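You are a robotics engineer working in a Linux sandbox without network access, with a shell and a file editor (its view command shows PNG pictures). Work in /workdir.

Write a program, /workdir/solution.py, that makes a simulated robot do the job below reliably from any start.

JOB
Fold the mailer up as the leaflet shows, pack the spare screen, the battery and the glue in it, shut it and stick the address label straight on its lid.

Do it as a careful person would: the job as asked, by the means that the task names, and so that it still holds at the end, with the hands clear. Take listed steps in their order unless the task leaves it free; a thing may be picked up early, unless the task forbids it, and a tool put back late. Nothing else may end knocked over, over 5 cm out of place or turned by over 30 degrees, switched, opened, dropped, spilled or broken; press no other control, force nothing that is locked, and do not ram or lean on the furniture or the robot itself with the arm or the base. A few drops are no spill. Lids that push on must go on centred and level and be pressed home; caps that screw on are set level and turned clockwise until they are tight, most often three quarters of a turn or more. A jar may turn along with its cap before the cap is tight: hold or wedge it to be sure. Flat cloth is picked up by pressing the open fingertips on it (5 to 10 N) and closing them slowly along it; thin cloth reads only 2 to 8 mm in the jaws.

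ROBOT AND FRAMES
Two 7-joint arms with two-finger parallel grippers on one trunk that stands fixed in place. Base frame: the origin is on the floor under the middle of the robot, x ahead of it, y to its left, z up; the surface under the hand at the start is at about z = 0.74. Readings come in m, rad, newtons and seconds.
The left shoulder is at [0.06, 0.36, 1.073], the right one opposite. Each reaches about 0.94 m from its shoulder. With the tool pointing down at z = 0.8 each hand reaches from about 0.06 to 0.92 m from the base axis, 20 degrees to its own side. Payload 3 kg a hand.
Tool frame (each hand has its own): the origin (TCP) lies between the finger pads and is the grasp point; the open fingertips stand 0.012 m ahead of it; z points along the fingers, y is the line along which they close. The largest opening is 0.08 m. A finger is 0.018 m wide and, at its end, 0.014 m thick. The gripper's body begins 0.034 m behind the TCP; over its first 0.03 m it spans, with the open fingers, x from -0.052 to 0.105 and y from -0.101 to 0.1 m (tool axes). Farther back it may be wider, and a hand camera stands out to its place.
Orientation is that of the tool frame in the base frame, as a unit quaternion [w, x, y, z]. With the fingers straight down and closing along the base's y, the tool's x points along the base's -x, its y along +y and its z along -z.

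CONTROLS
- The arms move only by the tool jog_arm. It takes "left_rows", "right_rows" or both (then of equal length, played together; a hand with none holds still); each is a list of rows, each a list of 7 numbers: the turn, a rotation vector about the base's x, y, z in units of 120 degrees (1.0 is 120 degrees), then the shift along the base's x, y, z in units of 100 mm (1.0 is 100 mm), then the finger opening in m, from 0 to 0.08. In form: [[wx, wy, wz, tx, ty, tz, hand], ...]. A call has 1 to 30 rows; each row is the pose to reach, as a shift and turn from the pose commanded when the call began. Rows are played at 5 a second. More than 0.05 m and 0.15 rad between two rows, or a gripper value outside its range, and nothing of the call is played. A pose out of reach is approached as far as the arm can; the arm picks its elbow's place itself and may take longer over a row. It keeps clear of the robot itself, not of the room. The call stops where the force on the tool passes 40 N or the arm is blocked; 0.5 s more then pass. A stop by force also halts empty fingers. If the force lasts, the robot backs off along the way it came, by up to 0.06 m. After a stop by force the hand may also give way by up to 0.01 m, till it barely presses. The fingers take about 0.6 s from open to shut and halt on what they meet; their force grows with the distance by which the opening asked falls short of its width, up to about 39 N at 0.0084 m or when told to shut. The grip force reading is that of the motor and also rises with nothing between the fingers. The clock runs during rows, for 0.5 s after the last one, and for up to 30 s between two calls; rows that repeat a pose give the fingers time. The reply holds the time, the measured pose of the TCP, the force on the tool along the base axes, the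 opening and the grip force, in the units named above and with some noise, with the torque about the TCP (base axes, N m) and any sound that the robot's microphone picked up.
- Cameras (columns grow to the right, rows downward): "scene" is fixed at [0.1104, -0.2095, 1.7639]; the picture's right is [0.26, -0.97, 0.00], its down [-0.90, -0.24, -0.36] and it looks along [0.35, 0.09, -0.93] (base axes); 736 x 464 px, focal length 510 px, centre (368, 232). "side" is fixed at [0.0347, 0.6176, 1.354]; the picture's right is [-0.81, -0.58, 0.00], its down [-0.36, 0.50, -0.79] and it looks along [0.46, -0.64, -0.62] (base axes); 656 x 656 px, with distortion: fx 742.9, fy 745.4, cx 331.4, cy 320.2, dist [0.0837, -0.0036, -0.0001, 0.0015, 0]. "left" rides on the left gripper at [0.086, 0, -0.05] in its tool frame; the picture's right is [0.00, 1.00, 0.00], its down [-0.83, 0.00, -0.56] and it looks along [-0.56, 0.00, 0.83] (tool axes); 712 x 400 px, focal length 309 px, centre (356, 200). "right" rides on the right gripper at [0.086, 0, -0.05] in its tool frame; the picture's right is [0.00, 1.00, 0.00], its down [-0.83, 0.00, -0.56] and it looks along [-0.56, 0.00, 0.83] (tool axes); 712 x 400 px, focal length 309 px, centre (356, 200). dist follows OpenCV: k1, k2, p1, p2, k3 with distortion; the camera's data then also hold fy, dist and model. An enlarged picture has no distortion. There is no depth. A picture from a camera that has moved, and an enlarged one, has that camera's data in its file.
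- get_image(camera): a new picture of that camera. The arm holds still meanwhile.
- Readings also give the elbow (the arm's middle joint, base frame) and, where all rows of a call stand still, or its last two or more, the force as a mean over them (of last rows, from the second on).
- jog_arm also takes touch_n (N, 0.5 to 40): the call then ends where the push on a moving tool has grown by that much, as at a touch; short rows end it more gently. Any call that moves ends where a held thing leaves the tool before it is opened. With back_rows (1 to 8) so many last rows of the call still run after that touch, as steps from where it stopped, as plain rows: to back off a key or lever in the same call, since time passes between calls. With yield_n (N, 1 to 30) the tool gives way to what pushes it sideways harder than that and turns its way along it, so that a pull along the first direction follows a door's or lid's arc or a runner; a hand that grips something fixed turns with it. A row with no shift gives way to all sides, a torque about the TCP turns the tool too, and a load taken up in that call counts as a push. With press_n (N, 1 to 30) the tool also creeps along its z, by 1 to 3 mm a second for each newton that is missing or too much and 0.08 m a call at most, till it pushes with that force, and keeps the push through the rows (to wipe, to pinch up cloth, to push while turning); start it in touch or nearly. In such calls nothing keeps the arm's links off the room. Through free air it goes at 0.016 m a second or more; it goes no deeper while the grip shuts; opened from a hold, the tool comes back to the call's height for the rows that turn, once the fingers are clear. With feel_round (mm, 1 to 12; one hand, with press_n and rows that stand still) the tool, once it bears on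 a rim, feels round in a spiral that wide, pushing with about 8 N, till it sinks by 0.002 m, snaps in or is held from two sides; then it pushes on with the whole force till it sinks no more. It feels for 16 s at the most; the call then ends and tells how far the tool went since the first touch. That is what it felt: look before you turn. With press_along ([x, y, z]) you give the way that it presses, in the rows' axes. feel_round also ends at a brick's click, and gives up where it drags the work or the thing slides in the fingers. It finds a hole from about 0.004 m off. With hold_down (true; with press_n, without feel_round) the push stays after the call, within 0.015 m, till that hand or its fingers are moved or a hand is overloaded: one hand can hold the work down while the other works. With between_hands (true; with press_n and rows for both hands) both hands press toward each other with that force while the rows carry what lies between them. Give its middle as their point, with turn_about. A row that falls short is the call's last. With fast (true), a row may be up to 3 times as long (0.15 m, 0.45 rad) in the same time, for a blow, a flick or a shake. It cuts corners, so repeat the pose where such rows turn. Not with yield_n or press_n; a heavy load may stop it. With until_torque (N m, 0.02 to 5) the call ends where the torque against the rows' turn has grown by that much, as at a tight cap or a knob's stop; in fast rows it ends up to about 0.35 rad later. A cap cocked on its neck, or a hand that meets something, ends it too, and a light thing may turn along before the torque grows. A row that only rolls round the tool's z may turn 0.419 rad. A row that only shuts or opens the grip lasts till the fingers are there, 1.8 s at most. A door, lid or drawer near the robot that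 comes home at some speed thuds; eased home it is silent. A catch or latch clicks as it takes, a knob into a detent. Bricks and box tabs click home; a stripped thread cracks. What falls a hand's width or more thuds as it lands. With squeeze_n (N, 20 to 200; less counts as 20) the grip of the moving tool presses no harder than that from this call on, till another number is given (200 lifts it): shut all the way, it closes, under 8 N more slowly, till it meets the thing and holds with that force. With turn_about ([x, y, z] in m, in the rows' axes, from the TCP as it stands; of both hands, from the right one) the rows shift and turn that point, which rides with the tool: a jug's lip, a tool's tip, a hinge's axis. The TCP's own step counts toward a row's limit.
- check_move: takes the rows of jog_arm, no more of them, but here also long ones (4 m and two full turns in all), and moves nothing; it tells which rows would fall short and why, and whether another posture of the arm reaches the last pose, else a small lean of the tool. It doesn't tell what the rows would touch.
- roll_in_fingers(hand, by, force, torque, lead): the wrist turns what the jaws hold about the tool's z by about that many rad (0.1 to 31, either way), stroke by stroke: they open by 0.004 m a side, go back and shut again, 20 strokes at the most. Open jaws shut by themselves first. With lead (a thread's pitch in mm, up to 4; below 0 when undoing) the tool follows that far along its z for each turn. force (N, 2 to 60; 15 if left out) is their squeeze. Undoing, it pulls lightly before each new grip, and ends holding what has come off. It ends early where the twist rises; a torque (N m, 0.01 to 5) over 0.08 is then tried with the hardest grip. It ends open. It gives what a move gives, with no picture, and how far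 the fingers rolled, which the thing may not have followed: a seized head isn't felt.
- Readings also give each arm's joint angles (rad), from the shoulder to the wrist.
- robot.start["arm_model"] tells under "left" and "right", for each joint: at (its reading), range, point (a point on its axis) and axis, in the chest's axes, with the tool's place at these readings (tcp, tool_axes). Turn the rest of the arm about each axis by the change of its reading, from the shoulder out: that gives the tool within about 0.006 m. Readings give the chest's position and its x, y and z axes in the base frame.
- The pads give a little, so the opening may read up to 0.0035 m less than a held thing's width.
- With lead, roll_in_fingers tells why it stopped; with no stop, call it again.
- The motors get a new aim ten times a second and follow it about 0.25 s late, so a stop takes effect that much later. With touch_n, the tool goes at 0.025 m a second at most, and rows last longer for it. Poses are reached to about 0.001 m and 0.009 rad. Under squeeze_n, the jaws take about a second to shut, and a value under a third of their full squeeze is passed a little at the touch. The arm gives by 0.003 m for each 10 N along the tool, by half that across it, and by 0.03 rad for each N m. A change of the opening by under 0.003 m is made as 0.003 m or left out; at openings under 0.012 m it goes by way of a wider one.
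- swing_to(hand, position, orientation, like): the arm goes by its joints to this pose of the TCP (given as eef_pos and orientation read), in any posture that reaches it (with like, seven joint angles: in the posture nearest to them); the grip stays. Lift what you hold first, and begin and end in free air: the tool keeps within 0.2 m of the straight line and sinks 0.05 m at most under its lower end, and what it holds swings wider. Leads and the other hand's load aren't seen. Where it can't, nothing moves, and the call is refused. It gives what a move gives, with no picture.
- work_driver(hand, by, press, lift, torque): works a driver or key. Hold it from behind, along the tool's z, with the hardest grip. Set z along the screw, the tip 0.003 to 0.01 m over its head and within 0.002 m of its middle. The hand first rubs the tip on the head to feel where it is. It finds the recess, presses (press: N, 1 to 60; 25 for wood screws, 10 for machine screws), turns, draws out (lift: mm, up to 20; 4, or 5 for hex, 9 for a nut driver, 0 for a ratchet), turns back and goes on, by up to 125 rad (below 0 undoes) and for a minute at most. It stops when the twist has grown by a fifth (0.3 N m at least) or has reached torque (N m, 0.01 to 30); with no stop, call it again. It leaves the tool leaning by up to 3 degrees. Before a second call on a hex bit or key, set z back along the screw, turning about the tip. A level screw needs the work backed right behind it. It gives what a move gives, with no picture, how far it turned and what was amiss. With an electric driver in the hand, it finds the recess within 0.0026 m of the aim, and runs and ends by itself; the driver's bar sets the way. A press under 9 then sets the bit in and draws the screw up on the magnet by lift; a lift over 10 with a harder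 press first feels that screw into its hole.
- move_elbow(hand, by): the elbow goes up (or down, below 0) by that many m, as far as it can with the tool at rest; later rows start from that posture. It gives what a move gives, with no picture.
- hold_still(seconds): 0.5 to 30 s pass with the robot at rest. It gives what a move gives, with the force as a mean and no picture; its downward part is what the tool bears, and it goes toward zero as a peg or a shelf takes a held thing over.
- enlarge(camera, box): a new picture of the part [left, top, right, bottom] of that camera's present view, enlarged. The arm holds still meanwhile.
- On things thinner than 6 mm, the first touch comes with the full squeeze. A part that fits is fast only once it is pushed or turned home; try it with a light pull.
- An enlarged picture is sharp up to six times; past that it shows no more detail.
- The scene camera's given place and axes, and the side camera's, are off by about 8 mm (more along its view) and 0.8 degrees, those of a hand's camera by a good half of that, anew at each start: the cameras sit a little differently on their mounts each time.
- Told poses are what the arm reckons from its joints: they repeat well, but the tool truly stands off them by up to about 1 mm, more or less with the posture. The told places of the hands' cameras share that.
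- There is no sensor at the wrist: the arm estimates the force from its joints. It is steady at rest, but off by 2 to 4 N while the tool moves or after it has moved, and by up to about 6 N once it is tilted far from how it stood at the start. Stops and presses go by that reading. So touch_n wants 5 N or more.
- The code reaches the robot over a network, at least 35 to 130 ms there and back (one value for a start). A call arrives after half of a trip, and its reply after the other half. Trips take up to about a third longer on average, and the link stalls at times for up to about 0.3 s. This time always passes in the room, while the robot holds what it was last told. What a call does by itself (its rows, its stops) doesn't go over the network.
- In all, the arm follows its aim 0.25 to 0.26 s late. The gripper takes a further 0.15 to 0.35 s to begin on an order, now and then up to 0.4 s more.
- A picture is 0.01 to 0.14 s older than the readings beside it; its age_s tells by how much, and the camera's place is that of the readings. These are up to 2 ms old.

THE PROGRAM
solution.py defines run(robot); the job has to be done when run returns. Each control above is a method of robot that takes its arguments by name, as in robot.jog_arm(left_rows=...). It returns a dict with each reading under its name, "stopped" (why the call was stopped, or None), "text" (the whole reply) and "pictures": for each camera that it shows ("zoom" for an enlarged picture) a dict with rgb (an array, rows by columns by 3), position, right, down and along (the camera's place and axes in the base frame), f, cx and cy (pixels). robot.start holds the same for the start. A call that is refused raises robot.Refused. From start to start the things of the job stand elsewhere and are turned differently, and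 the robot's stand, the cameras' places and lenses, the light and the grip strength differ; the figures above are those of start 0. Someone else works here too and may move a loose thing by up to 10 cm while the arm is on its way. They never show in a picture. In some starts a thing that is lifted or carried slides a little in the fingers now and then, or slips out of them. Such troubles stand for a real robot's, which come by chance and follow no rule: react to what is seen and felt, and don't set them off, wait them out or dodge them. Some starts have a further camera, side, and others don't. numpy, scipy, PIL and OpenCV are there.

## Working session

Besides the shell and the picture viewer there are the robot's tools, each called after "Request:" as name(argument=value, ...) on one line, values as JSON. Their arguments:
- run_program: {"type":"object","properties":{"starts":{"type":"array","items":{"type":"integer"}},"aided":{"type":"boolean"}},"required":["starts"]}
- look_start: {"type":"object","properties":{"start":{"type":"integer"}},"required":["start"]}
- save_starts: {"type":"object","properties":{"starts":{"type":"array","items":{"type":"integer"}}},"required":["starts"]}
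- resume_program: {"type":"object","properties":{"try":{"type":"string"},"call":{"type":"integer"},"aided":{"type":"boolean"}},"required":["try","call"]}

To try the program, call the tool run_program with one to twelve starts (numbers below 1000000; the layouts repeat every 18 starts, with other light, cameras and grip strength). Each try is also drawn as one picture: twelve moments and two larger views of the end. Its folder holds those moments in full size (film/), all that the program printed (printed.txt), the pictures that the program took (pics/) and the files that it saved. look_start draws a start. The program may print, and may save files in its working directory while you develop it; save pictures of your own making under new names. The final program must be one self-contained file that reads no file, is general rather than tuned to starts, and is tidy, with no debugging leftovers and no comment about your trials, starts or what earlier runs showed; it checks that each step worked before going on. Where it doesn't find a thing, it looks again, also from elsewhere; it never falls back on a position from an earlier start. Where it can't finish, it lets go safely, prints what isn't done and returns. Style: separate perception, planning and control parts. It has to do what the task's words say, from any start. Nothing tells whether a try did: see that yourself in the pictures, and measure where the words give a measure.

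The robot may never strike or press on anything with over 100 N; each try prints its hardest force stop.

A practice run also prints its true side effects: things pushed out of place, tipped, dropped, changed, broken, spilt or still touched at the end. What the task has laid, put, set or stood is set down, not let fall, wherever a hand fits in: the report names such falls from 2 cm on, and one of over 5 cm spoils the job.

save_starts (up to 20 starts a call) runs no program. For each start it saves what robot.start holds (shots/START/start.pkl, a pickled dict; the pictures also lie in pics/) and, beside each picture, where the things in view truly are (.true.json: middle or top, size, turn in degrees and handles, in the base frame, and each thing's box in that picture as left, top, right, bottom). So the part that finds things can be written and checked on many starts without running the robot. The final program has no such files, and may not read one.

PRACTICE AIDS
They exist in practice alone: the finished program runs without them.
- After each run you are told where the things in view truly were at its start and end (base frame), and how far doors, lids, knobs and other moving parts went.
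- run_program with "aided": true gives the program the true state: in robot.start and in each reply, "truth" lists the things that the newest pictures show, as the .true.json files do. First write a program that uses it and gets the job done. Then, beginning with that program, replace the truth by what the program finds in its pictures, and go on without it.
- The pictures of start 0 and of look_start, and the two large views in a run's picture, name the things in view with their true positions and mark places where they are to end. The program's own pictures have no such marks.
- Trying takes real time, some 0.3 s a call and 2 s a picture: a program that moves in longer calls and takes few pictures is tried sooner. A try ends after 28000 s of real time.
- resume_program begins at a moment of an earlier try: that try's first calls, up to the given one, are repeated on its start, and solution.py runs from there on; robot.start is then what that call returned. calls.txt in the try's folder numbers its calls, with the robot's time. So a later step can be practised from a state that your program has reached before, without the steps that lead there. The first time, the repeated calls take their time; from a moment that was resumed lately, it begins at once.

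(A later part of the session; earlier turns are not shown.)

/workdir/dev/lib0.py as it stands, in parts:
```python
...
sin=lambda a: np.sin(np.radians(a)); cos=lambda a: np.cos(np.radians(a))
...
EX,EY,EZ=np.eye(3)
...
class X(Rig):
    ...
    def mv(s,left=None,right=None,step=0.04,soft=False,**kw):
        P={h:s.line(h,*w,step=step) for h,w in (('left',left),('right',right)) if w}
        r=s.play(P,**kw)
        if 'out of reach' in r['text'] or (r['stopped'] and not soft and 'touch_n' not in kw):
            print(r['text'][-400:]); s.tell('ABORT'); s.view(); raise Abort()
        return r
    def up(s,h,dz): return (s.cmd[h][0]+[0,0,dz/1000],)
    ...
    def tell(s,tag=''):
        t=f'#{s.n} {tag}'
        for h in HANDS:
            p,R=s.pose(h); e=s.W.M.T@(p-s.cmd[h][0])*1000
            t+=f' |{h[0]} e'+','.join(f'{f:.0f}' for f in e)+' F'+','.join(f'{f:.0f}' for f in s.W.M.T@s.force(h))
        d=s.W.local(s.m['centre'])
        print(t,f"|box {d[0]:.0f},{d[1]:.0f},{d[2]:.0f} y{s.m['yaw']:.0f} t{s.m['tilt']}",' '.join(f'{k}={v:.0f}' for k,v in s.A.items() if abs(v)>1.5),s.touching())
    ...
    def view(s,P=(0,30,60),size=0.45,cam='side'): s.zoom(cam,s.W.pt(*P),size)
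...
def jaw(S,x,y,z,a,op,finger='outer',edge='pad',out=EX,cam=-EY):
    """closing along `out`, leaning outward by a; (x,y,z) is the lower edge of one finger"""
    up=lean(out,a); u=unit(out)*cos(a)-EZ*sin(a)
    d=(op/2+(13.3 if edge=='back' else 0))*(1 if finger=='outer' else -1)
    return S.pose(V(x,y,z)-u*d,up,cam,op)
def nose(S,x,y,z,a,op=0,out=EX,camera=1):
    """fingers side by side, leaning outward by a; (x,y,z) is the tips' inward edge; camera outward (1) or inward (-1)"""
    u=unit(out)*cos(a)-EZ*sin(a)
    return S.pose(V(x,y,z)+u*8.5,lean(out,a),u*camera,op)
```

```bash
cd /workdir; ls; ls dev; cat dev/lib0.py
```

```text
__pycache__
dev
geo.py
last.sh
mk.sh
mont.py
off.py
pics
rect.py
runs
shots
solution.py
start0
survey.py
tab.py
e1.py
e10.py
e11.py
e12.py
e13.py
e14.py
e15.py
e16.py
e17.py
e18.py
e2.py
e3.py
e4.py
e5.py
e6.py
e7.py
e8.py
e9.py
lib0.py
model.py
x1.py
x2.py
x3.py
x4.py
x5.py
y0.py
y1.py
y2.py
import numpy as np, time, pickle, os
from scipy.spatial.transform import Rotation as Rot
from PIL import Image
np.set_printoptions(precision=4, suppress=True, linewidth=200)
HANDS=('left','right')
_log=open('log.txt','w',buffering=1)
import builtins
def print(*a,**k): builtins.print(*a,**k,file=_log)
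SHORT={'front wall':'F','back wall':'B','lid':'LID','tuck flap':'T'}
for _s in ('left','right'):
    for _n,_k in (('front ear','fe'),('back ear','be'),('outer wall','ow'),('wall top','top'),('inner wall','iw'),('lid wing','wing')): SHORT[_s+' '+_n]=_s[0].upper()+_k
def unit(v):
    v=np.asarray(v,float); return v/np.linalg.norm(v)
def rotv(v): return Rot.from_rotvec(v).as_matrix()
def rz(a): return rotv([0,0,a])
def frame(z,y=None,x=None):
    z=unit(z)
    if y is not None:
        y=np.asarray(y,float); y=unit(y-z*(y@z)); x=np.cross(y,z)
    else:
        x=np.asarray(x,float); x=unit(x-z*(x@z)); y=np.cross(z,x)
    return np.c_[x,y,z]
def qmat(q): return Rot.from_quat([q[1],q[2],q[3],q[0]]).as_matrix()
class Rig:
    def __init__(s,robot):
        s.robot=robot; s.last=robot.start; s.n=0; s.cmd={}
        if 'left_eef_pos' not in s.last: s.note(robot.hold_still(seconds=0.5))
        for h in HANDS: s.sync(h); s.cmd[h][2]=min(0.08,max(0,s.last[h+'_opening']))
    def note(s,r):
        s.n+=1
        if 'left_eef_pos' in r: s.last=r
        s.reply=r
        return r
    def pose(s,h): return np.array(s.last[h+'_eef_pos']),qmat(s.last[h+'_orientation'])
    def force(s,h): return np.array(s.last[h+'_contact_force'])
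    def sync(s,h):
        p,R=s.pose(h); s.cmd[h]=[p,R,s.cmd[h][2] if h in s.cmd else 0.08]
    def rows(s,h,path):
        p0,R0,_=s.cmd[h]
        return [[*map(float,Rot.from_matrix(R@R0.T).as_rotvec()/np.radians(120)),*map(float,(p-p0)/0.1),float(g)] for p,R,g in path]
    def play(s,paths,**kw):
        n=max(len(p) for p in paths.values())
        paths={h:list(p)+[p[-1]]*(n-len(p)) for h,p in paths.items()}
        for i in range(0,n,30):
            r=s.note(s.robot.jog_arm(**{h+'_rows':s.rows(h,p[i:i+30]) for h,p in paths.items()},**kw))
            for h,p in paths.items(): s.cmd[h]=list(p[i:i+30][-1])
            if r['stopped']:
                print('STOP',s.n,r['stopped'])
                for h in paths: s.sync(h)
                return r
        return r
    def line(s,h,*wps,step=0.04,turn=0.13):
        out=[];cur=s.cmd[h]
        for w in wps:
            p=cur[0] if w[0] is None else np.asarray(w[0],float); R=cur[1] if len(w)<2 or w[1] is None else w[1]; g=cur[2] if len(w)<3 or w[2] is None else w[2]
            st=w[3] if len(w)>3 else step
            rv=Rot.from_matrix(R@cur[1].T).as_rotvec()
            n=max(1,int(np.ceil(max(np.linalg.norm(p-cur[0])/st,np.linalg.norm(rv)/turn)-1e-9)))
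            out+=[(cur[0]+(p-cur[0])*k/n,rotv(rv*k/n)@cur[1],g) for k in range(1,n+1)]
            cur=[p,R,g]
        return out
    def go(s,h,*wps,step=0.04,**kw): return s.play({h:s.line(h,*wps,step=step)},**kw)
    def free(s,h):
        want=list(s.cmd[h]); p,R=s.pose(h)
        if np.linalg.norm(p-want[0])>0.0015 or np.linalg.norm(Rot.from_matrix(R@want[1].T).as_rotvec())>0.012:
            s.sync(h); s.go(h,want)
    def show(s,tag=''):
        t=f'#{s.n} t={s.last["time_s"]} {tag}'
        for h in HANDS:
            p,R=s.pose(h)
            t+=f' | {h[0]} e{np.linalg.norm(p-s.cmd[h][0])*1000:.1f}/{np.degrees(np.linalg.norm(Rot.from_matrix(R@s.cmd[h][1].T).as_rotvec())):.1f} F'+','.join(f'{f:.0f}' for f in s.force(h))
        print(t,'|',angles(s.last))
        base=('time_s','left_','right_','chest','left joints allow','right joints allow')
        for l in s.last['text'].split('\n'):
            if not l.startswith(base+('stops so far',)): print('     >',l[:150])
    def pic(s,cam): return s.note(s.robot.get_image(camera=cam))['pictures'][cam]
    def zoom(s,cam,P,size):
        c=s.cams[cam]
        d=np.asarray(P)-c['position']; z=d@c['along']
        u=c['cx']+c['f']*(d@c['right'])/z; v=c['cy']+c['f']*(d@c['down'])/z
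        H,W=c['rgb'].shape[:2]; hh=c['f']*size/z/2; hw=hh*W/H
        u=np.clip(u,hw,W-hw); v=np.clip(v,hh,H-hh)
        return s.note(s.robot.enlarge(camera=cam,box=[int(u-hw),int(v-hh),int(u+hw),int(v+hh)]))['pictures']['zoom']
def truth(r): return {t['name']:t for t in r.get('truth',[])}
def angles(r):
    T=truth(r)
    m=T.get('mailer')
    return (f"box {m['centre']} {m['yaw']} tilt {m['tilt']} " if m else '')+' '.join(f"{SHORT[n[7:]]}={t['now']:.0f}" for n,t in sorted(T.items()) if 'now' in t and abs(t['now'])>0.5)
class Abort(Exception): pass
class Work:
    """mm frame on the table, optionally mirrored in x"""
    def __init__(s,c,yaw,mx=1):
        s.c=np.array([c[0],c[1],0.74]); s.yaw=yaw; s.M=rz(yaw)@np.diag([mx,1,1.])
    def side(s,mx): return Work(s.c,s.yaw,mx)
    def pt(s,*v): return s.c+s.M@np.array(v,float)/1000
    def dir(s,*v): return s.M@np.array(v,float)
    def local(s,p): return s.M.T@(np.asarray(p)-s.c)*1000
    def pose(s,tip,up,cam,op,off=(0,0,0)):
        """tip: fingertip-plane centre (mm), up: from tips to wrist, cam: camera side; op in mm"""
        R=frame(-s.dir(*up),x=s.dir(*cam))
        return (s.pt(*(np.asarray(tip,float)+off))-0.012*R[:,2],R,op/1000)
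sin=lambda a: np.sin(np.radians(a)); cos=lambda a: np.cos(np.radians(a))
def V(*v): return np.array(v,float)
EX,EY,EZ=np.eye(3)
def lean(d,a): return EZ*cos(a)+unit(d)*sin(a)
class X(Rig):
    def __init__(s,robot,start):
        super().__init__(robot); s0=pickle.load(open(f'/workdir/shots/{start}/start.pkl','rb')); s.cams=s0['pictures']; s.arms=s0['arm_model']; s.A={}; s.seen(s.last); s.locate()
    def seen(s,r):
        for n,t in truth(r).items():
            if 'now' in t: s.A[SHORT[n[7:]]]=t['now']
            if n=='mailer': s.m=t
    def note(s,r):
        super().note(r)
        if hasattr(s,'A'): s.seen(r)
        for l in r['text'].split('\n'):
            if not l.startswith(('time_s','left_','right_','chest','left joints allow','right joints allow','stops so far')) and l.strip() and 'pictures' not in r: print('     >',l[:170])
        return r
    def locate(s):
        s.W=Work(s.m['centre'],np.radians(s.m['yaw'])); return s.W
    def mv(s,left=None,right=None,step=0.04,soft=False,**kw):
        P={h:s.line(h,*w,step=step) for h,w in (('left',left),('right',right)) if w}
        r=s.play(P,**kw)
        if 'out of reach' in r['text'] or (r['stopped'] and not soft and 'touch_n' not in kw):
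            print(r['text'][-400:]); s.tell('ABORT'); s.view(); raise Abort()
        return r
    def up(s,h,dz): return (s.cmd[h][0]+[0,0,dz/1000],)
    def wait(s,t): s.note(s.robot.hold_still(seconds=t))
    def tell(s,tag=''):
        t=f'#{s.n} {tag}'
        for h in HANDS:
            p,R=s.pose(h); e=s.W.M.T@(p-s.cmd[h][0])*1000
            t+=f' |{h[0]} e'+','.join(f'{f:.0f}' for f in e)+' F'+','.join(f'{f:.0f}' for f in s.W.M.T@s.force(h))
        d=s.W.local(s.m['centre'])
        print(t,f"|box {d[0]:.0f},{d[1]:.0f},{d[2]:.0f} y{s.m['yaw']:.0f} t{s.m['tilt']}",' '.join(f'{k}={v:.0f}' for k,v in s.A.items() if abs(v)>1.5),s.touching())
    def touching(s):
        Wm=Work(s.m['centre'],np.radians(s.m['yaw'])); P={h:(*s.pose(h),s.last[h+'_opening']) for h in HANDS}
        t=[(h[0],near(clearance(Wm,P[h],s.A),2)) for h in HANDS]+[('hands',near(hand_gap(Wm,P['left'],P['right']),8)),('arms',near(arm_gap(s.arms,s.last),45).split(' ')[0])]
        return ' '.join(f'[{a} {b}]' for a,b in t if b).replace('finger/','')
    def view(s,P=(0,30,60),size=0.45,cam='side'): s.zoom(cam,s.W.pt(*P),size)
def run(robot):
    try: main(robot)
    except Abort: pass
def jaw(S,x,y,z,a,op,finger='outer',edge='pad',out=EX,cam=-EY):
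    """closing along `out`, leaning outward by a; (x,y,z) is the lower edge of one finger"""
    up=lean(out,a); u=unit(out)*cos(a)-EZ*sin(a)
    d=(op/2+(13.3 if edge=='back' else 0))*(1 if finger=='outer' else -1)
    return S.pose(V(x,y,z)-u*d,up,cam,op)
def nose(S,x,y,z,a,op=0,out=EX,camera=1):
    """fingers side by side, leaning outward by a; (x,y,z) is the tips' inward edge; camera outward (1) or inward (-1)"""
    u=unit(out)*cos(a)-EZ*sin(a)
    return S.pose(V(x,y,z)+u*8.5,lean(out,a),u*camera,op)
```

```bash
cd /workdir; cat dev/model.py; cat dev/y1.py; cat dev/y2.py; cat mk.sh last.sh off.py
```

```text
# ---- blank and hand model (mm, mailer frame)
def _rect(x0,x1,y0,y1): return [(x0,y0),(x1,y0),(x1,y1),(x0,y1)]
PANELS={'base':(None,None,None,_rect(-88,88,-49,49)),
 'F':('base',(0,-49),(-1,0),_rect(-86.5,86.5,-113,-49)),
 'B':('base',(0,49),(1,0),_rect(-86.5,86.5,49,114)),
 'LID':('B',(0,114),(1,0),_rect(-78.5,78.5,114,208.5)),
 'T':('LID',(0,208.5),(1,0),[(-73,208.5),(73,208.5),(73,248),(67,261),(52,267.5),(-52,267.5),(-67,261),(-73,248)])}
_EAR=[(85,52.6),(126,52.6),(130,57),(130,97),(106,112),(85,113)]
for _k,_s in (('L',-1),('R',1)):
    _m=lambda P,sy=1:[(x*_s,y*sy) for x,y in P]
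    PANELS[_k+'ow']=('base',(88.4*_s,0),(0,-_s),_m(_rect(88.4,153.1,-50.5,50.5)))
    PANELS[_k+'top']=(_k+'ow',(153.1*_s,0),(0,-_s),_m(_rect(153.1,160.1,-47.5,47.5)))
    PANELS[_k+'iw']=(_k+'top',(160.1*_s,0),(0,-_s),_m([(160.1,-47),(222.5,-43),(222.5,-9.5),(225.5,-9.5),(225.5,9.5),(222.5,9.5),(222.5,43),(160.1,47)]))
    PANELS[_k+'fe']=('F',(85*_s,0),(0,-_s),_m(_EAR,-1))
    PANELS[_k+'be']=('B',(85*_s,0),(0,-_s),_m(_EAR))
    PANELS[_k+'wing']=('LID',(77*_s,0),(0,-_s),_m([(77,118),(90,120),(105,129),(120,142),(134,158),(134,184),(77,204)]))
def _cloud(P,d=4.0):
    import cv2
    P=np.array(P,float); out=[]
    for a,b in zip(P,np.roll(P,-1,0)):
        n=int(np.linalg.norm(b-a)/2)+1; out+=[a+(b-a)*k/n for k in range(n)]
    C=P.astype('f4').reshape(-1,1,2)
    out+=[(x,y) for x in np.arange(P[:,0].min(),P[:,0].max(),d) for y in np.arange(P[:,1].min(),P[:,1].max(),d) if cv2.pointPolygonTest(C,(float(x),float(y)),False)>0]
    out=np.array(out); return np.c_[out,np.full(len(out),1.5)]
CLOUD={k:_cloud(v[3]) for k,v in PANELS.items()}
def frames(A):
    T={'base':(np.eye(3),np.zeros(3))}
    for k,(par,p,ax,_) in PANELS.items():
        if par:
            R=rotv(np.radians(A.get(k,0))*V(*ax,0)); p=V(*p,1.5); Rp,tp=T[par]
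            T[k]=(Rp@R,Rp@(p-R@p)+tp)
    return T
def spot(A,k,x,y,z=1.5):
    R,t=frames(A)[k]; return R@V(x,y,z)+t
def _box(q,lo,hi):
    d=np.maximum(lo-q,q-hi); return np.linalg.norm(np.maximum(d,0),axis=1)+np.minimum(d.max(1),0)
def hand_sdf(q,op):
    """q: (x, y, height above the tips) in tool axes"""
    x,y,h=q.T; o=np.ones(len(q)); ay=np.abs(y); S=np.c_[x,ay,h]
    w=15+9*np.clip((h-46)/70,0,1)
    return {'finger':_box(S,np.c_[-9*o,op/2*o,0*o],np.c_[9*o,op/2+np.clip(13.3+0.334*h,13.3,26),48*o]),
      'slab':_box(S,np.c_[-w,-o*100,46*o],np.c_[w,100*o,116*o]),
      'box':_box(S,V(-52,-25,52),V(-20,25,92)),
      'cam':np.minimum(_box(S,V(73,-22,57),V(105,22,92)),_box(S,V(20,-22,78),V(90,22,100))),
      'wrist':_box(np.c_[np.hypot(x,y),h],V(-55,116),V(55,260))}
def local_pose(W,p,R):
    """tips centre (mm) and tool axes in the work frame"""
    return W.local(p+0.012*R[:,2]),W.M.T@R
def clearance(W,pose,A):
    tip,R=local_pose(W,pose[0],pose[1]); out={}
    for k,(Rk,t) in frames(A).items():
        q=(CLOUD[k]@Rk.T+t-tip)@R*V(1,1,-1)
        for part,d in hand_sdf(q,pose[2]*1000).items(): out[part,k]=d.min()-1.5
    for part,P in hand_pts(pose[2]*1000).items(): out[part,'table']=((P*V(1,1,-1))@R.T+tip)[:,2].min()
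    return out
_HP={}
def hand_pts(op):
    op=round(op)
    if op not in _HP:
        def grid(lo,hi):
            G=np.stack(np.meshgrid(*[np.linspace(a,b,max(2,int((b-a)/9)+2)) for a,b in zip(lo,hi)]),-1).reshape(-1,3)
            return G[((G==lo)|(G==hi)).any(1)]
        f=grid(V(-9,0,0),V(9,13.3,46)); f[:,1]=op/2+f[:,1]/13.3*np.clip(13.3+0.334*f[:,2],13.3,26)
        s=grid(V(-15,-100,46),V(15,100,116)); s[:,0]*=1+0.6*(s[:,2]-46)/70
        _HP[op]={'finger':np.r_[f,f*V(1,-1,1)],'slab':s,'box':grid(V(-52,-25,52),V(-20,25,92)),'cam':grid(V(73,-22,57),V(105,22,92)),
          'wrist':np.array([(55*cos(a),55*sin(a),h) for a in range(0,360,15) for h in range(116,261,12)])}
    return _HP[op]
def hand_gap(W,a,b):
    ta,Ra=local_pose(W,a[0],a[1]); tb,Rb=local_pose(W,b[0],b[1]); out={}
    for part,P in hand_pts(a[2]*1000).items():
        q=((P*V(1,1,-1))@Ra.T+ta-tb)@Rb*V(1,1,-1)
        for other,d in hand_sdf(q,b[2]*1000).items(): out[part,other]=d.min()
    return out
def near(D,lim=4,fingers=True):
    return ' '.join(f'{a}/{b}:{d:.0f}' for (a,b),d in sorted(D.items(),key=lambda t:t[1]) if d<lim and (fingers or a!='finger'))
def arm_balls(model,q,side):
    R=np.eye(3); t=np.zeros(3); P=[]; Ax=[]
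    for p,a,d in zip(np.array(model['point']),np.array(model['axis']),np.array(q)-model['at']):
        P.append(R@p+t); Ax.append(R@a); Rj=rotv(a*d); t=t+R@(p-Rj@p); R=R@Rj
    tcp=R@np.array(model['tcp'])+t; up=unit(P[6]-tcp); w=P[5]; f=Ax[4]*np.sign(Ax[4]@(P[3]-w)); s=-Ax[5]*side
    caps={'elbow':(P[3]-Ax[3]*0.06,P[3]+Ax[3]*0.06,0.06),'fore':(w+f*0.36,w+f*0.2,0.06),'blade':(w+f*0.2+s*0.06,w+s*0.085,0.042),
          'l6':(w+s*0.05,w-s*0.0,0.055),'l7':(tcp+up*0.11,tcp+up*0.25,0.047)}
    out={k:(np.linspace(a,b,9),r) for k,(a,b,r) in caps.items()}
    y=R@np.array(model['tool_axes'])[1]
    out['hand']=(np.linspace(tcp+up*0.07-y*0.075,tcp+up*0.07+y*0.075,9),0.03)
    return out
def arm_gap(models,r):
    a,b=(arm_balls(models[h],r[h+'_joint angles'],s) for h,s in (('left',1),('right',-1)))
    return {(i,j):1000*(np.linalg.norm(A[:,None]-B,axis=2).min()-ra-rb) for i,(A,ra) in a.items() for j,(B,rb) in b.items() if not i==j=='hand'}
def main(robot):
    g=X(robot,14); W=g.W; X0=25
    Fr=lambda y,z,a=2.5,op=80,x=X0: jaw(W,x,y,z,a,op,out=-EY,cam=EX)
    stop=lambda y,z: nose(W,0,y,z,0,60,out=EY,camera=-1)
    g.mv(left=[g.up('left',60)],right=[g.up('right',60)])
    g.mv(right=[Fr(-125,130,20)]); g.mv(left=[stop(270,130)])
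    g.mv(left=[stop(270,6)],right=[Fr(-121,8)]); g.mv(left=[stop(270,-4)],step=0.003); g.tell('ready')
    g.mv(right=[Fr(-117.5,0.7),Fr(-103,0.7)],step=0.003); g.tell('preload')
    tilt=lambda z: np.degrees(np.arcsin((3.5-z)/(80 if z<3.5 else 93)))
    def af(t,pre):
        z=0.5+(64-pre)*sin(t); return Fr(-49+3-(67-pre)*cos(t),z,max(-14,tilt(z)))
    g.mv(right=[af(t,10) for t in (3,7,11,16,21,26,31,36,41,46,52)]); g.tell('lifted')
    g.mv(right=[af(*q) for q in ((45,2),(33,-3),(20,-6))]+[Fr(-120,8,20)],step=0.02); g.tell('released')
    def arc(th,a=20):
        c=spot({'F':th},'F',0,-113,0)+V(0,3,0); t=max(th,90-a); return Fr(c[1]+11*cos(t),max(6,c[2]-11*sin(t)),a)
    t0=g.A['F']
    for a,b in ((t0-3,35),(35,50),(50,70),(70,90),(90,120),(120,141)):
        g.mv(right=[arc(t) for t in np.arange(a,b,7)]+[arc(b)],step=0.02); g.tell(b)
    g.wait(15)
    g.mv(right=[arc(t) for t in np.arange(132,60,-7)]); g.tell('released')
    g.mv(right=[g.up('right',60)],left=[g.up('left',90)]); g.tell('done'); g.view((0,70,40),0.55)
def main(robot):
    g=X(robot,14); W=g.W; g.A.update(F=83)
    Tu=lambda y,z,a=2.5,op=80,x=-10: jaw(W,x,y,z,a,op,out=EY,cam=-EX)
    stop=lambda y,z: nose(W,-10,y,z+17*sin(20),20,60,out=-EY,camera=1)
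    g.mv(right=[stop(-75,110)],left=[Tu(278,90)])
    g.mv(right=[stop(-75,30),stop(-55,3)],left=[Tu(275,8)]); g.mv(right=[stop(-52,1)],step=0.003); g.tell('ready')
    g.mv(left=[Tu(272,0.5),Tu(257,-0.5)],step=0.003); g.tell('preload')
    tilt=lambda z: np.degrees(np.arcsin((3.5-z)/(80 if z<3.5 else 93)))
    def at(t,pre):
        z=0.5+(59-pre)*sin(t); return Tu(208.5-3+(62-pre)*cos(t),z-1,max(-14,tilt(z+1)))
    for ts in ((3,7,11,16,21),(26,31,36),(41,46)):
        g.mv(left=[at(t,10) for t in ts]); g.tell(ts)
    g.mv(left=[at(*q) for q in ((40,2),(30,-3),(20,-6))]+[Tu(280,12,35)],step=0.02); g.tell('released')
    W=g.locate()
    hold=lambda z: nose(W,178,0,z+17*sin(15),15,60,out=EX,camera=1)
    g.mv(right=[stop(-80,30),stop(-80,110)]); g.mv(right=[hold(110),hold(8)]); g.mv(right=[hold(-4)],step=0.003); g.tell('hold')
    T0=g.A['T']
    def arc(th):
        l=np.clip(0.8*th,0,11); A={'B':th,'LID':l,'T':T0+0.35*l}; a=np.interp(th,(0,40),(35,20))
        c=spot(A,'T',0,267.5,0); t=max(sum(A.values()),90-a); return Tu(c[1]-11*cos(t),max(9,c[2]-11*sin(t)),a)
    for a,b in ((-2,10),(10,30),(30,60),(60,90),(90,120),(120,140)):
        g.mv(left=[arc(t) for t in np.arange(a,b,5)]+[arc(b)]); g.tell(b)
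    g.view((0,0,60),0.5); g.wait(15); g.tell('held')
    g.mv(left=[arc(t) for t in np.arange(132,50,-7)]); g.tell('released')
    g.mv(left=[g.up('left',60)]); g.tell('done'); g.view((0,30,80),0.5)
#!/bin/bash
cd /workdir; cat dev/lib0.py dev/model.py dev/$1.py > solution.py; python3 -m py_compile solution.py
#!/bin/bash
R=$(ls -d /workdir/runs/* | tail -1); echo $R; sed "s/box \[[^]]*\] //" $R/log.txt; tail -15 $R/printed.txt
tail -1 $R/calls.txt
import builtins
exec(open('/workdir/dev/lib0.py').read().replace("open('log.txt','w',buffering=1)","None")); exec(open('/workdir/dev/model.py').read())
print=builtins.print
W=Work((0.45,0.05),-np.pi/2)
```

```bash
cd /workdir; ./last.sh; ls runs/052_start14 runs/052_start14/pics; tail -30 runs/052_start14/calls.txt; cat dev/x3.py dev/x4.py dev/x5.py
```

```text
/workdir/runs/052_start14
#3 ready |l e0,-1,0 F-1,-1,1 |r e1,-0,0 F1,-1,0 |box 0,0,2 y-86 t0 F=83 [r box/F:-5 table:1 F:1]
#4 preload |l e-1,3,1 F-0,10,0 |r e-1,-5,0 F-0,-12,2 |box -2,-7,5 y-86 t2 F=83 [l LID:-3 T:-1 table:0] [r box/F:-3 F:-1 table:1 slab/Lfe:2]
#5 (3, 7, 11, 16, 21) |l e-1,4,3 F-2,10,6 |r e-0,-5,0 F-1,-11,2 |box -2,-7,4 y-86 t3 F=83 T=14 LID=2 B=2 [l LID:-6 T:-2] [r box/F:-3 F:-1 table:1 slab/Lfe:2]
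#6 (26, 31, 36) |l e1,-0,-0 F-1,1,0 |r e0,1,0 F0,-1,1 |box -2,0,2 y-86 t0 F=83 [r box/F:-5 F:-0 table:1]
#7 (41, 46) |l e0,-0,-1 F-2,1,2 |r e0,0,0 F-0,-1,1 |box -2,0,2 y-86 t0 F=83 [r box/F:-5 F:0 table:1]
_contact_force: [-0.8, -1.3, 0.2]
right_wrist_torque: [0.12, -0.17, 0.04]
right_opening: 0.06
right_gripper_force: 0.0
right_joint angles: [1.093, 0.593, -0.206, 2.22, -0.96, 0.18, 1.803]
right_elbow: [0.1871, -0.151, 1.29]
left joints allow a turn about the tool's z of: [2.618, -3.142]
chest position: [-0.0002, -0.0001, 1.073]
chest axes: [[1.0, 0.0, 0.0], [0.0, 1.0, 0.0001], [0.0, -0.0001, 1.0]]
#8 ABORT |l e-0,-2,-1 F-1,-3,-1 |r e0,0,0 F1,-1,0 |box -2,1,1 y-86 t0 F=83 [r box/F:-5 table:1 F:1]
38 76.8 s enlarge
runs/052_start14:
calls.txt
film
film.png
log.txt
pics
printed.txt
solution.py

runs/052_start14/pics:
050_zoom.json
050_zoom.png
9 14.1 s jog_arm
10 15.0 s jog_arm
11 15.8 s jog_arm
12 16.9 s jog_arm
13 17.9 s jog_arm
14 21.0 s jog_arm
15 24.2 s jog_arm
16 25.7 s jog_arm
17 27.0 s jog_arm
18 29.2 s jog_arm
19 31.9 s jog_arm
20 34.1 s jog_arm
21 35.7 s jog_arm
22 37.0 s jog_arm
23 38.5 s jog_arm
24 39.9 s jog_arm
25 41.6 s jog_arm
26 43.0 s jog_arm
27 58.6 s hold_still
28 61.4 s jog_arm
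29 62.5 s jog_arm
30 65.8 s jog_arm
31 66.9 s jog_arm
32 67.8 s jog_arm
33 70.2 s jog_arm
34 71.8 s jog_arm
35 73.0 s jog_arm
36 73.9 s jog_arm
37 76.8 s jog_arm
38 76.8 s enlarge
def tip(t,k=0.45): return (88.4+64.7*cos(t)+7*cos((1+k)*t)+63*cos((1+2*k)*t), 1.5+64.7*sin(t)+7*sin((1+k)*t)+63*sin((1+2*k)*t))
def main(robot):
    g=X(robot,14); W=g.W; L,R=W.side(-1),W.side(1); Y=-10
    def both(f,**k): g.mv(left=f(L),right=f(R),**k)
    both(lambda S:[jaw(S,235,Y,120,2.5,80),jaw(S,231,Y,8,2.5,80)])
    both(lambda S:[jaw(S,229,Y,0.5,2.5,80),jaw(S,218,Y,0.5,2.5,80)],step=0.003); g.tell('preload')
    arc=lambda S,t,pre: jaw(S,156.5+(66.5-pre)*cos(t),Y,0.5+(66.5-pre)*sin(t),2.5,80)
    for ts in ((3,7,11),(16,21),(26,31),(36,41),(46,51)):
        both(lambda S:[arc(S,t,5.5) for t in ts]); g.tell(ts)
    both(lambda S:[arc(S,45,0),arc(S,35,-3),arc(S,20,-5),arc(S,5,-7),arc(S,0,-7)],step=0.02); g.tell('released')
    both(lambda S:[jaw(S,220,Y,0.6,2.5,80)],step=0.003); g.tell('again')
    for ts in ((6,9,12),(16,20),(25,30),(35,38)):
        def f(S):
            o=[]
            for t in ts:
                x,z=tip(t); o.append(jaw(S,x-2,Y,z-12,2.5,80))
            return o
        both(f); g.tell(ts)
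    g.view()
    both(lambda S:[jaw(S,215,Y,65,2.5,80),jaw(S,235,Y,65,2.5,80),jaw(S,250,Y,110,2.5,80)],step=0.02); g.tell('released')
def main(robot):
    g=X(robot,14); W=g.W; L,R=W.side(-1),W.side(1); Y=-10
    def both(f,**k): g.mv(left=f(L),right=f(R),**k)
    E=lambda S,x,z,a,op: jaw(S,x,Y,z,a,op,'inner','back')
    both(lambda S:[E(S,250,110,10,0)])
    both(lambda S:[E(S,235,50,19,0),E(S,225,12,19,0)]); g.tell('ready')
    for pts in (((205,20,19,0),(190,40,19,0)),((170,58,19,0),(150,72,19,0)),((125,85,25,10),(100,95,35,25)),((75,97,42,40),(55,95,45,46))):
        both(lambda S:[E(S,*q) for q in pts],step=0.012); g.tell(pts[-1])
    g.view()
    P=lambda S,x,z,a,op: jaw(S,x,Y,z,a,op)
    both(lambda S:[P(S,91,48,42,46)],step=0.012); g.tell('two point')
    g.mv(left=[P(L,93,50,55,50)],step=0.012); g.tell('left back')
    for q in ((91,38,32,42),(90.5,30,20,38),(90.5,26,10,30),(90.5,25,0,22),(90.5,25,0,14),(90.5,25,0,8),(90.5,21,0,8),(90.5,18,0,8),(90.5,15,0,8)):
        g.mv(right=[P(R,*q)],step=0.008); g.tell(q); print('   op',g.last['right_opening'])
    g.view()
    g.mv(right=[P(R,100,25,0,30),P(R,100,120,0,30)]); g.tell('released'); g.view()
def main(robot):
    g=X(robot,14); W=g.W; L,R=W.side(-1),W.side(1)
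    def both(f,**k): g.mv(left=f(L),right=f(R),**k)
    for Y,k in ((76,'be'),(-76,'fe')):
        both(lambda S:[nose(S,142,Y,90,0),nose(S,138,Y,8,0)])
        both(lambda S:[nose(S,136,Y,0.4,0),nose(S,126,Y,0.4,0)],step=0.003); g.tell('preload')
        arc=lambda S,t,pre: nose(S,85+(45-pre)*cos(t),Y,0.4+(45-pre)*sin(t),0)
        for ts in ((3,7,12),(18,24),(30,36),(42,48)):
            both(lambda S:[arc(S,t,4) for t in ts]); g.tell(ts)
        both(lambda S:[arc(S,42,0),arc(S,30,-4),arc(S,15,-6),arc(S,1,-6)],step=0.02); g.tell('released')
        for x,z in ((120,3),(105,12),(90,22),(78,24),(68,22),(60,19),(55,15)):
            both(lambda S:[nose(S,x,Y,z,0)],step=0.008); g.tell((x,z))
            if x<80 and max(abs(g.force(h)).max() for h in HANDS)>9: break
        g.wait(12)
        both(lambda S:[nose(S,85,Y,35,0),nose(S,125,Y,50,0),nose(S,135,Y,90,0)],step=0.02); g.tell('released')
```

View /workdir/start0/pics/000_side.png

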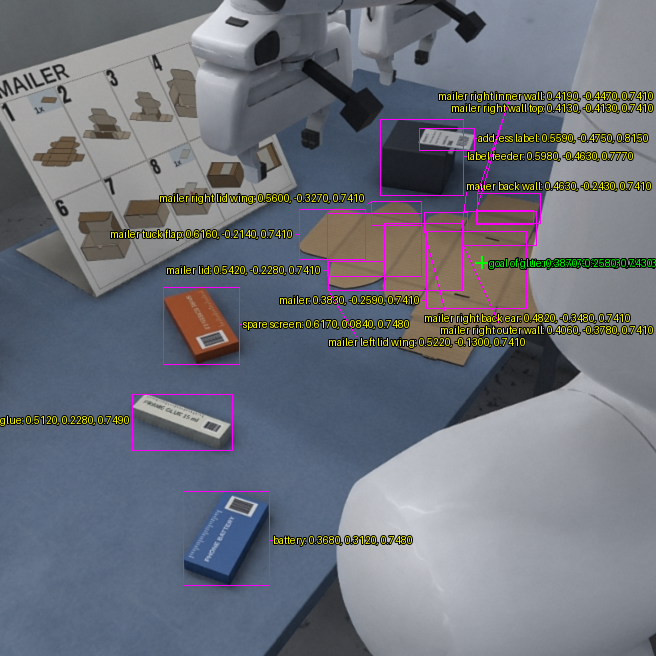

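```bash
cd /workdir; cat > dev/z1.py <<'EOF'
def main(robot):
    g=X(robot,14); W=g.W
    Fr=lambda y,z,a=2.5,op=80,x=0: jaw(W,x,y,z,a,op,out=-EY,cam=EX)
    Tu=lambda y,z,a=2.5,op=80,x=0: jaw(W,x,y,z,a,op,out=EY,cam=-EX)
    bstop=lambda y,z,a=0: nose(W,0,y,z,a,60,out=EY,camera=-1)
    fstop=lambda y,z,a=0: nose(W,0,y,z,a,60,out=-EY,camera=1)
    g.mv(left=[g.up('left',60)],right=[g.up('right',60)])
    g.mv(right=[Fr(-125,130,20)]); g.mv(left=[bstop(270,130)])
    g.mv(left=[bstop(270,6)],right=[Fr(-121,8)]); g.mv(left=[bstop(270,-4)],step=0.003); g.tell('ready')
    g.mv(right=[Fr(-117.5,0.7),Fr(-101,0.7)],step=0.003); g.tell('preload')
    def af(t,pre): return Fr(-49+3-(67-pre)*cos(t),0.5+(64-pre)*sin(t))
    g.mv(right=[af(*q) for q in ((4,12),(8,12),(13,12),(18,11))]); g.tell('lifted')
    g.mv(right=[af(*q) for q in ((24,10),(30,9),(37,8),(44,7),(50,7))]); g.tell('lifted')
    g.mv(right=[af(*q) for q in ((45,2),(33,-3),(20,-6))]+[Fr(-125,20,10),Fr(-125,60,10)],step=0.02); g.tell('released')
    g.mv(right=[fstop(-125,60),fstop(-116,6)]); g.mv(left=[bstop(275,60),Tu(285,60,15),Tu(275,8)]); g.mv(right=[fstop(-111,4)]); g.tell('ready')
    g.mv(left=[Tu(272,0.5),Tu(254,-0.5)],step=0.003); g.tell('preload')
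    def at(t,pre): return Tu(208.5-3+(62-pre)*cos(t),-0.5+(59-pre)*sin(t))
    g.mv(left=[at(*q) for q in ((4,13),(8,13),(13,13),(18,12))]); g.tell('lifted')
    g.mv(left=[at(*q) for q in ((24,11),(30,10),(37,9),(44,8),(50,8))]); g.tell('lifted')
    g.mv(left=[at(*q) for q in ((45,2),(33,-3),(20,-6))]+[Tu(280,20,10)],step=0.02); g.tell('released')
    g.view((0,70,40),0.55)
EOF
./mk.sh z1
```

```text
(no output)
```

Request:
resume_program(try="030_start14", call=12, aided=true)

```text
start 14: the program ran to its end; ended at 50 s after 17 calls; force stops 0; side effects: none; picture: runs/053_start14/film.png
truly, at the start (base frame, m): mailer middle [0.449, 0.106, 0.741], turned -86.0 degrees; spare screen middle [0.583, 0.398, 0.748], turned -55.0 degrees; mailer inside top [0.453, 0.106, 0.743], turned -86.0 degrees; battery middle [0.48, 0.523, 0.748], turned -6.0 degrees; glue middle [0.7, 0.265, 0.749], turned -145.0 degrees; address label middle [0.588, -0.326, 0.815], turned -82.0 degrees; mailer left inner wall middle [0.435, 0.297, 0.741], turned to -0.0 degrees (shut 90.0, open 0.0); label feeder middle [0.628, -0.32, 0.777], turned -82.0 degrees; mailer right lid wing middle [0.616, 0.017, 0.741], turned to 0.0 degrees (shut 90.0, open 0.0); mailer left wall top middle [0.437, 0.262, 0.741], turned to -0.0 degrees (shut 90.0, open 0.0); mailer right back ear middle [0.536, 0.005, 0.741], turned to 0.0 degrees (shut 90.0, open 0.0); mailer left outer wall middle [0.44, 0.226, 0.741], turned to -0.0 degrees (shut 90.0, open 0.0); mailer right inner wall middle [0.463, -0.086, 0.741], turned to -0.0 degrees (shut 90.0, open 0.0); mailer left back ear middle [0.521, 0.217, 0.741], turned to 0.0 degrees (shut 90.0, open 0.0); mailer right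 wall top middle [0.46, -0.051, 0.741], turned to -0.0 degrees (shut 90.0, open 0.0); mailer right outer wall middle [0.457, -0.015, 0.741], turned to -0.0 degrees (shut 90.0, open 0.0)
truly, at the end (base frame, m): mailer middle [0.437, 0.072, 0.742], turned -86.0 degrees; spare screen middle [0.583, 0.398, 0.748], turned -55.0 degrees; mailer inside top [0.441, 0.073, 0.743], turned -86.0 degrees; battery middle [0.48, 0.523, 0.748], turned -6.0 degrees; glue middle [0.7, 0.265, 0.749], turned -145.0 degrees; address label middle [0.588, -0.326, 0.815], turned -82.0 degrees; mailer front wall middle [0.356, 0.067, 0.742], turned to 0.3 degrees (shut 90.0, open 0.0); mailer tuck flap middle [0.674, 0.088, 0.742], turned to -0.0 degrees (shut 90.0, open 0.0); mailer lid middle [0.598, 0.083, 0.742], turned to -0.0 degrees (shut 90.0, open 0.0); mailer right front ear middle [0.364, -0.039, 0.742], turned to 0.2 degrees (shut 90.0, open 0.0); mailer left front ear middle [0.35, 0.173, 0.742], turned to 0.0 degrees (shut 90.0, open 0.0); mailer right lid wing middle [0.604, -0.017, 0.742], turned to 0.1 degrees (shut 90.0, open 0.0); mailer left lid wing middle [0.591, 0.184, 0.742], turned to 0.1 degrees (shut 90.0, open 0.0); mailer right outer wall middle [0.445, -0.048, 0.742], turned to 0.1 degrees (shut 90.0, open 0.0); mailer left outer wall middle [0.429, 0.193, 0.742], turned to 0.0 degrees (shut 90.0, open 0.0); mailer back wall middle [0.518, 0.078, 0.742], turned to -0.0 degrees (shut 90.0, open 0.0)
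truly, parts that move: mailer left inner wall turns from 90 (shut) to 0 (open) degrees: -0 at the start, -0 to -0 on the way, -0 at the end; mailer right lid wing turns from 90 (shut) to 0 (open) degrees: 0 at the start, 0 to 0.1 on the way, 0.1 at the end; mailer left wall top turns from 90 (shut) to 0 (open) degrees: -0 at the start, -0 to -0 on the way, 0 at the end; mailer right back ear turns from 90 (shut) to 0 (open) degrees: 0 at the start, 0 to 0.2 on the way, 0.2 at the end; mailer left outer wall turns from 90 (shut) to 0 (open) degrees: -0 at the start, -0 to 0.1 on the way, 0 at the end; mailer right inner wall turns from 90 (shut) to 0 (open) degrees: -0 at the start, -0 to -0 on the way, -0 at the end; mailer left back ear turns from 90 (shut) to 0 (open) degrees: 0 at the start, 0 to 0.2 on the way, 0.2 at the end; mailer right wall top turns from 90 (shut) to 0 (open) degrees: -0 at the start, -0 to -0 on the way, 0 at the end
```

```bash
cd /workdir; ./last.sh
```

```text
/workdir/runs/053_start14
#5 ready |l e1,-0,4 F-2,-3,7 |r e0,-0,0 F2,-0,1 |box 0,0,2 y-86 t0  [l table:0 T:0]
#6 preload |l e1,1,4 F-1,1,7 |r e-0,-3,-0 F1,-6,-0 |box 0,4,2 y-86 t0  [l T:-2 table:0] [r F:-2 table:-0 base:1]
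#7 lifted |l e1,2,4 F0,4,6 |r e-0,-3,-1 F-1,-7,1 |box -1,5,8 y-86 t5 B=2 LID=2 [l T:-2 table:0]
#8 lifted |l e-1,6,4 F1,16,4 |r e-1,-7,-1 F0,-17,5 |box -1,10,12 y-86 t12 B=12 F=10 [l slab/T:-3 table:0 T:0]
#9 released |l e0,2,4 F-1,2,7 |r e0,0,0 F1,-2,-1 |box -1,4,1 y-86 t0  [l T:-2 table:0]
#12 ready |l e0,-0,0 F-1,-2,2 |r e1,0,-0 F0,-1,2 |box -1,2,1 y-86 t0  [r F:0]
#13 preload |l e0,1,1 F-2,1,3 |r e1,-0,0 F-1,-1,2 |box -1,-13,2 y-86 t0  [l T:-1 table:0 LID:1] [r F:1]
#14 lifted |l e0,-1,-1 F-1,-1,3 |r e1,-0,0 F-1,-1,3 |box -1,-14,2 y-86 t0  [r F:1]
#15 lifted |l e0,0,-0 F1,-1,1 |r e1,-0,0 F-0,-1,2 |box -1,-14,2 y-86 t0  [r F:1]
#16 released |l e-0,-0,0 F-0,-1,1 |r e1,-0,0 F-0,0,2 |box -1,-14,2 y-86 t0  [r F:1]
29 50.0 s enlarge
```

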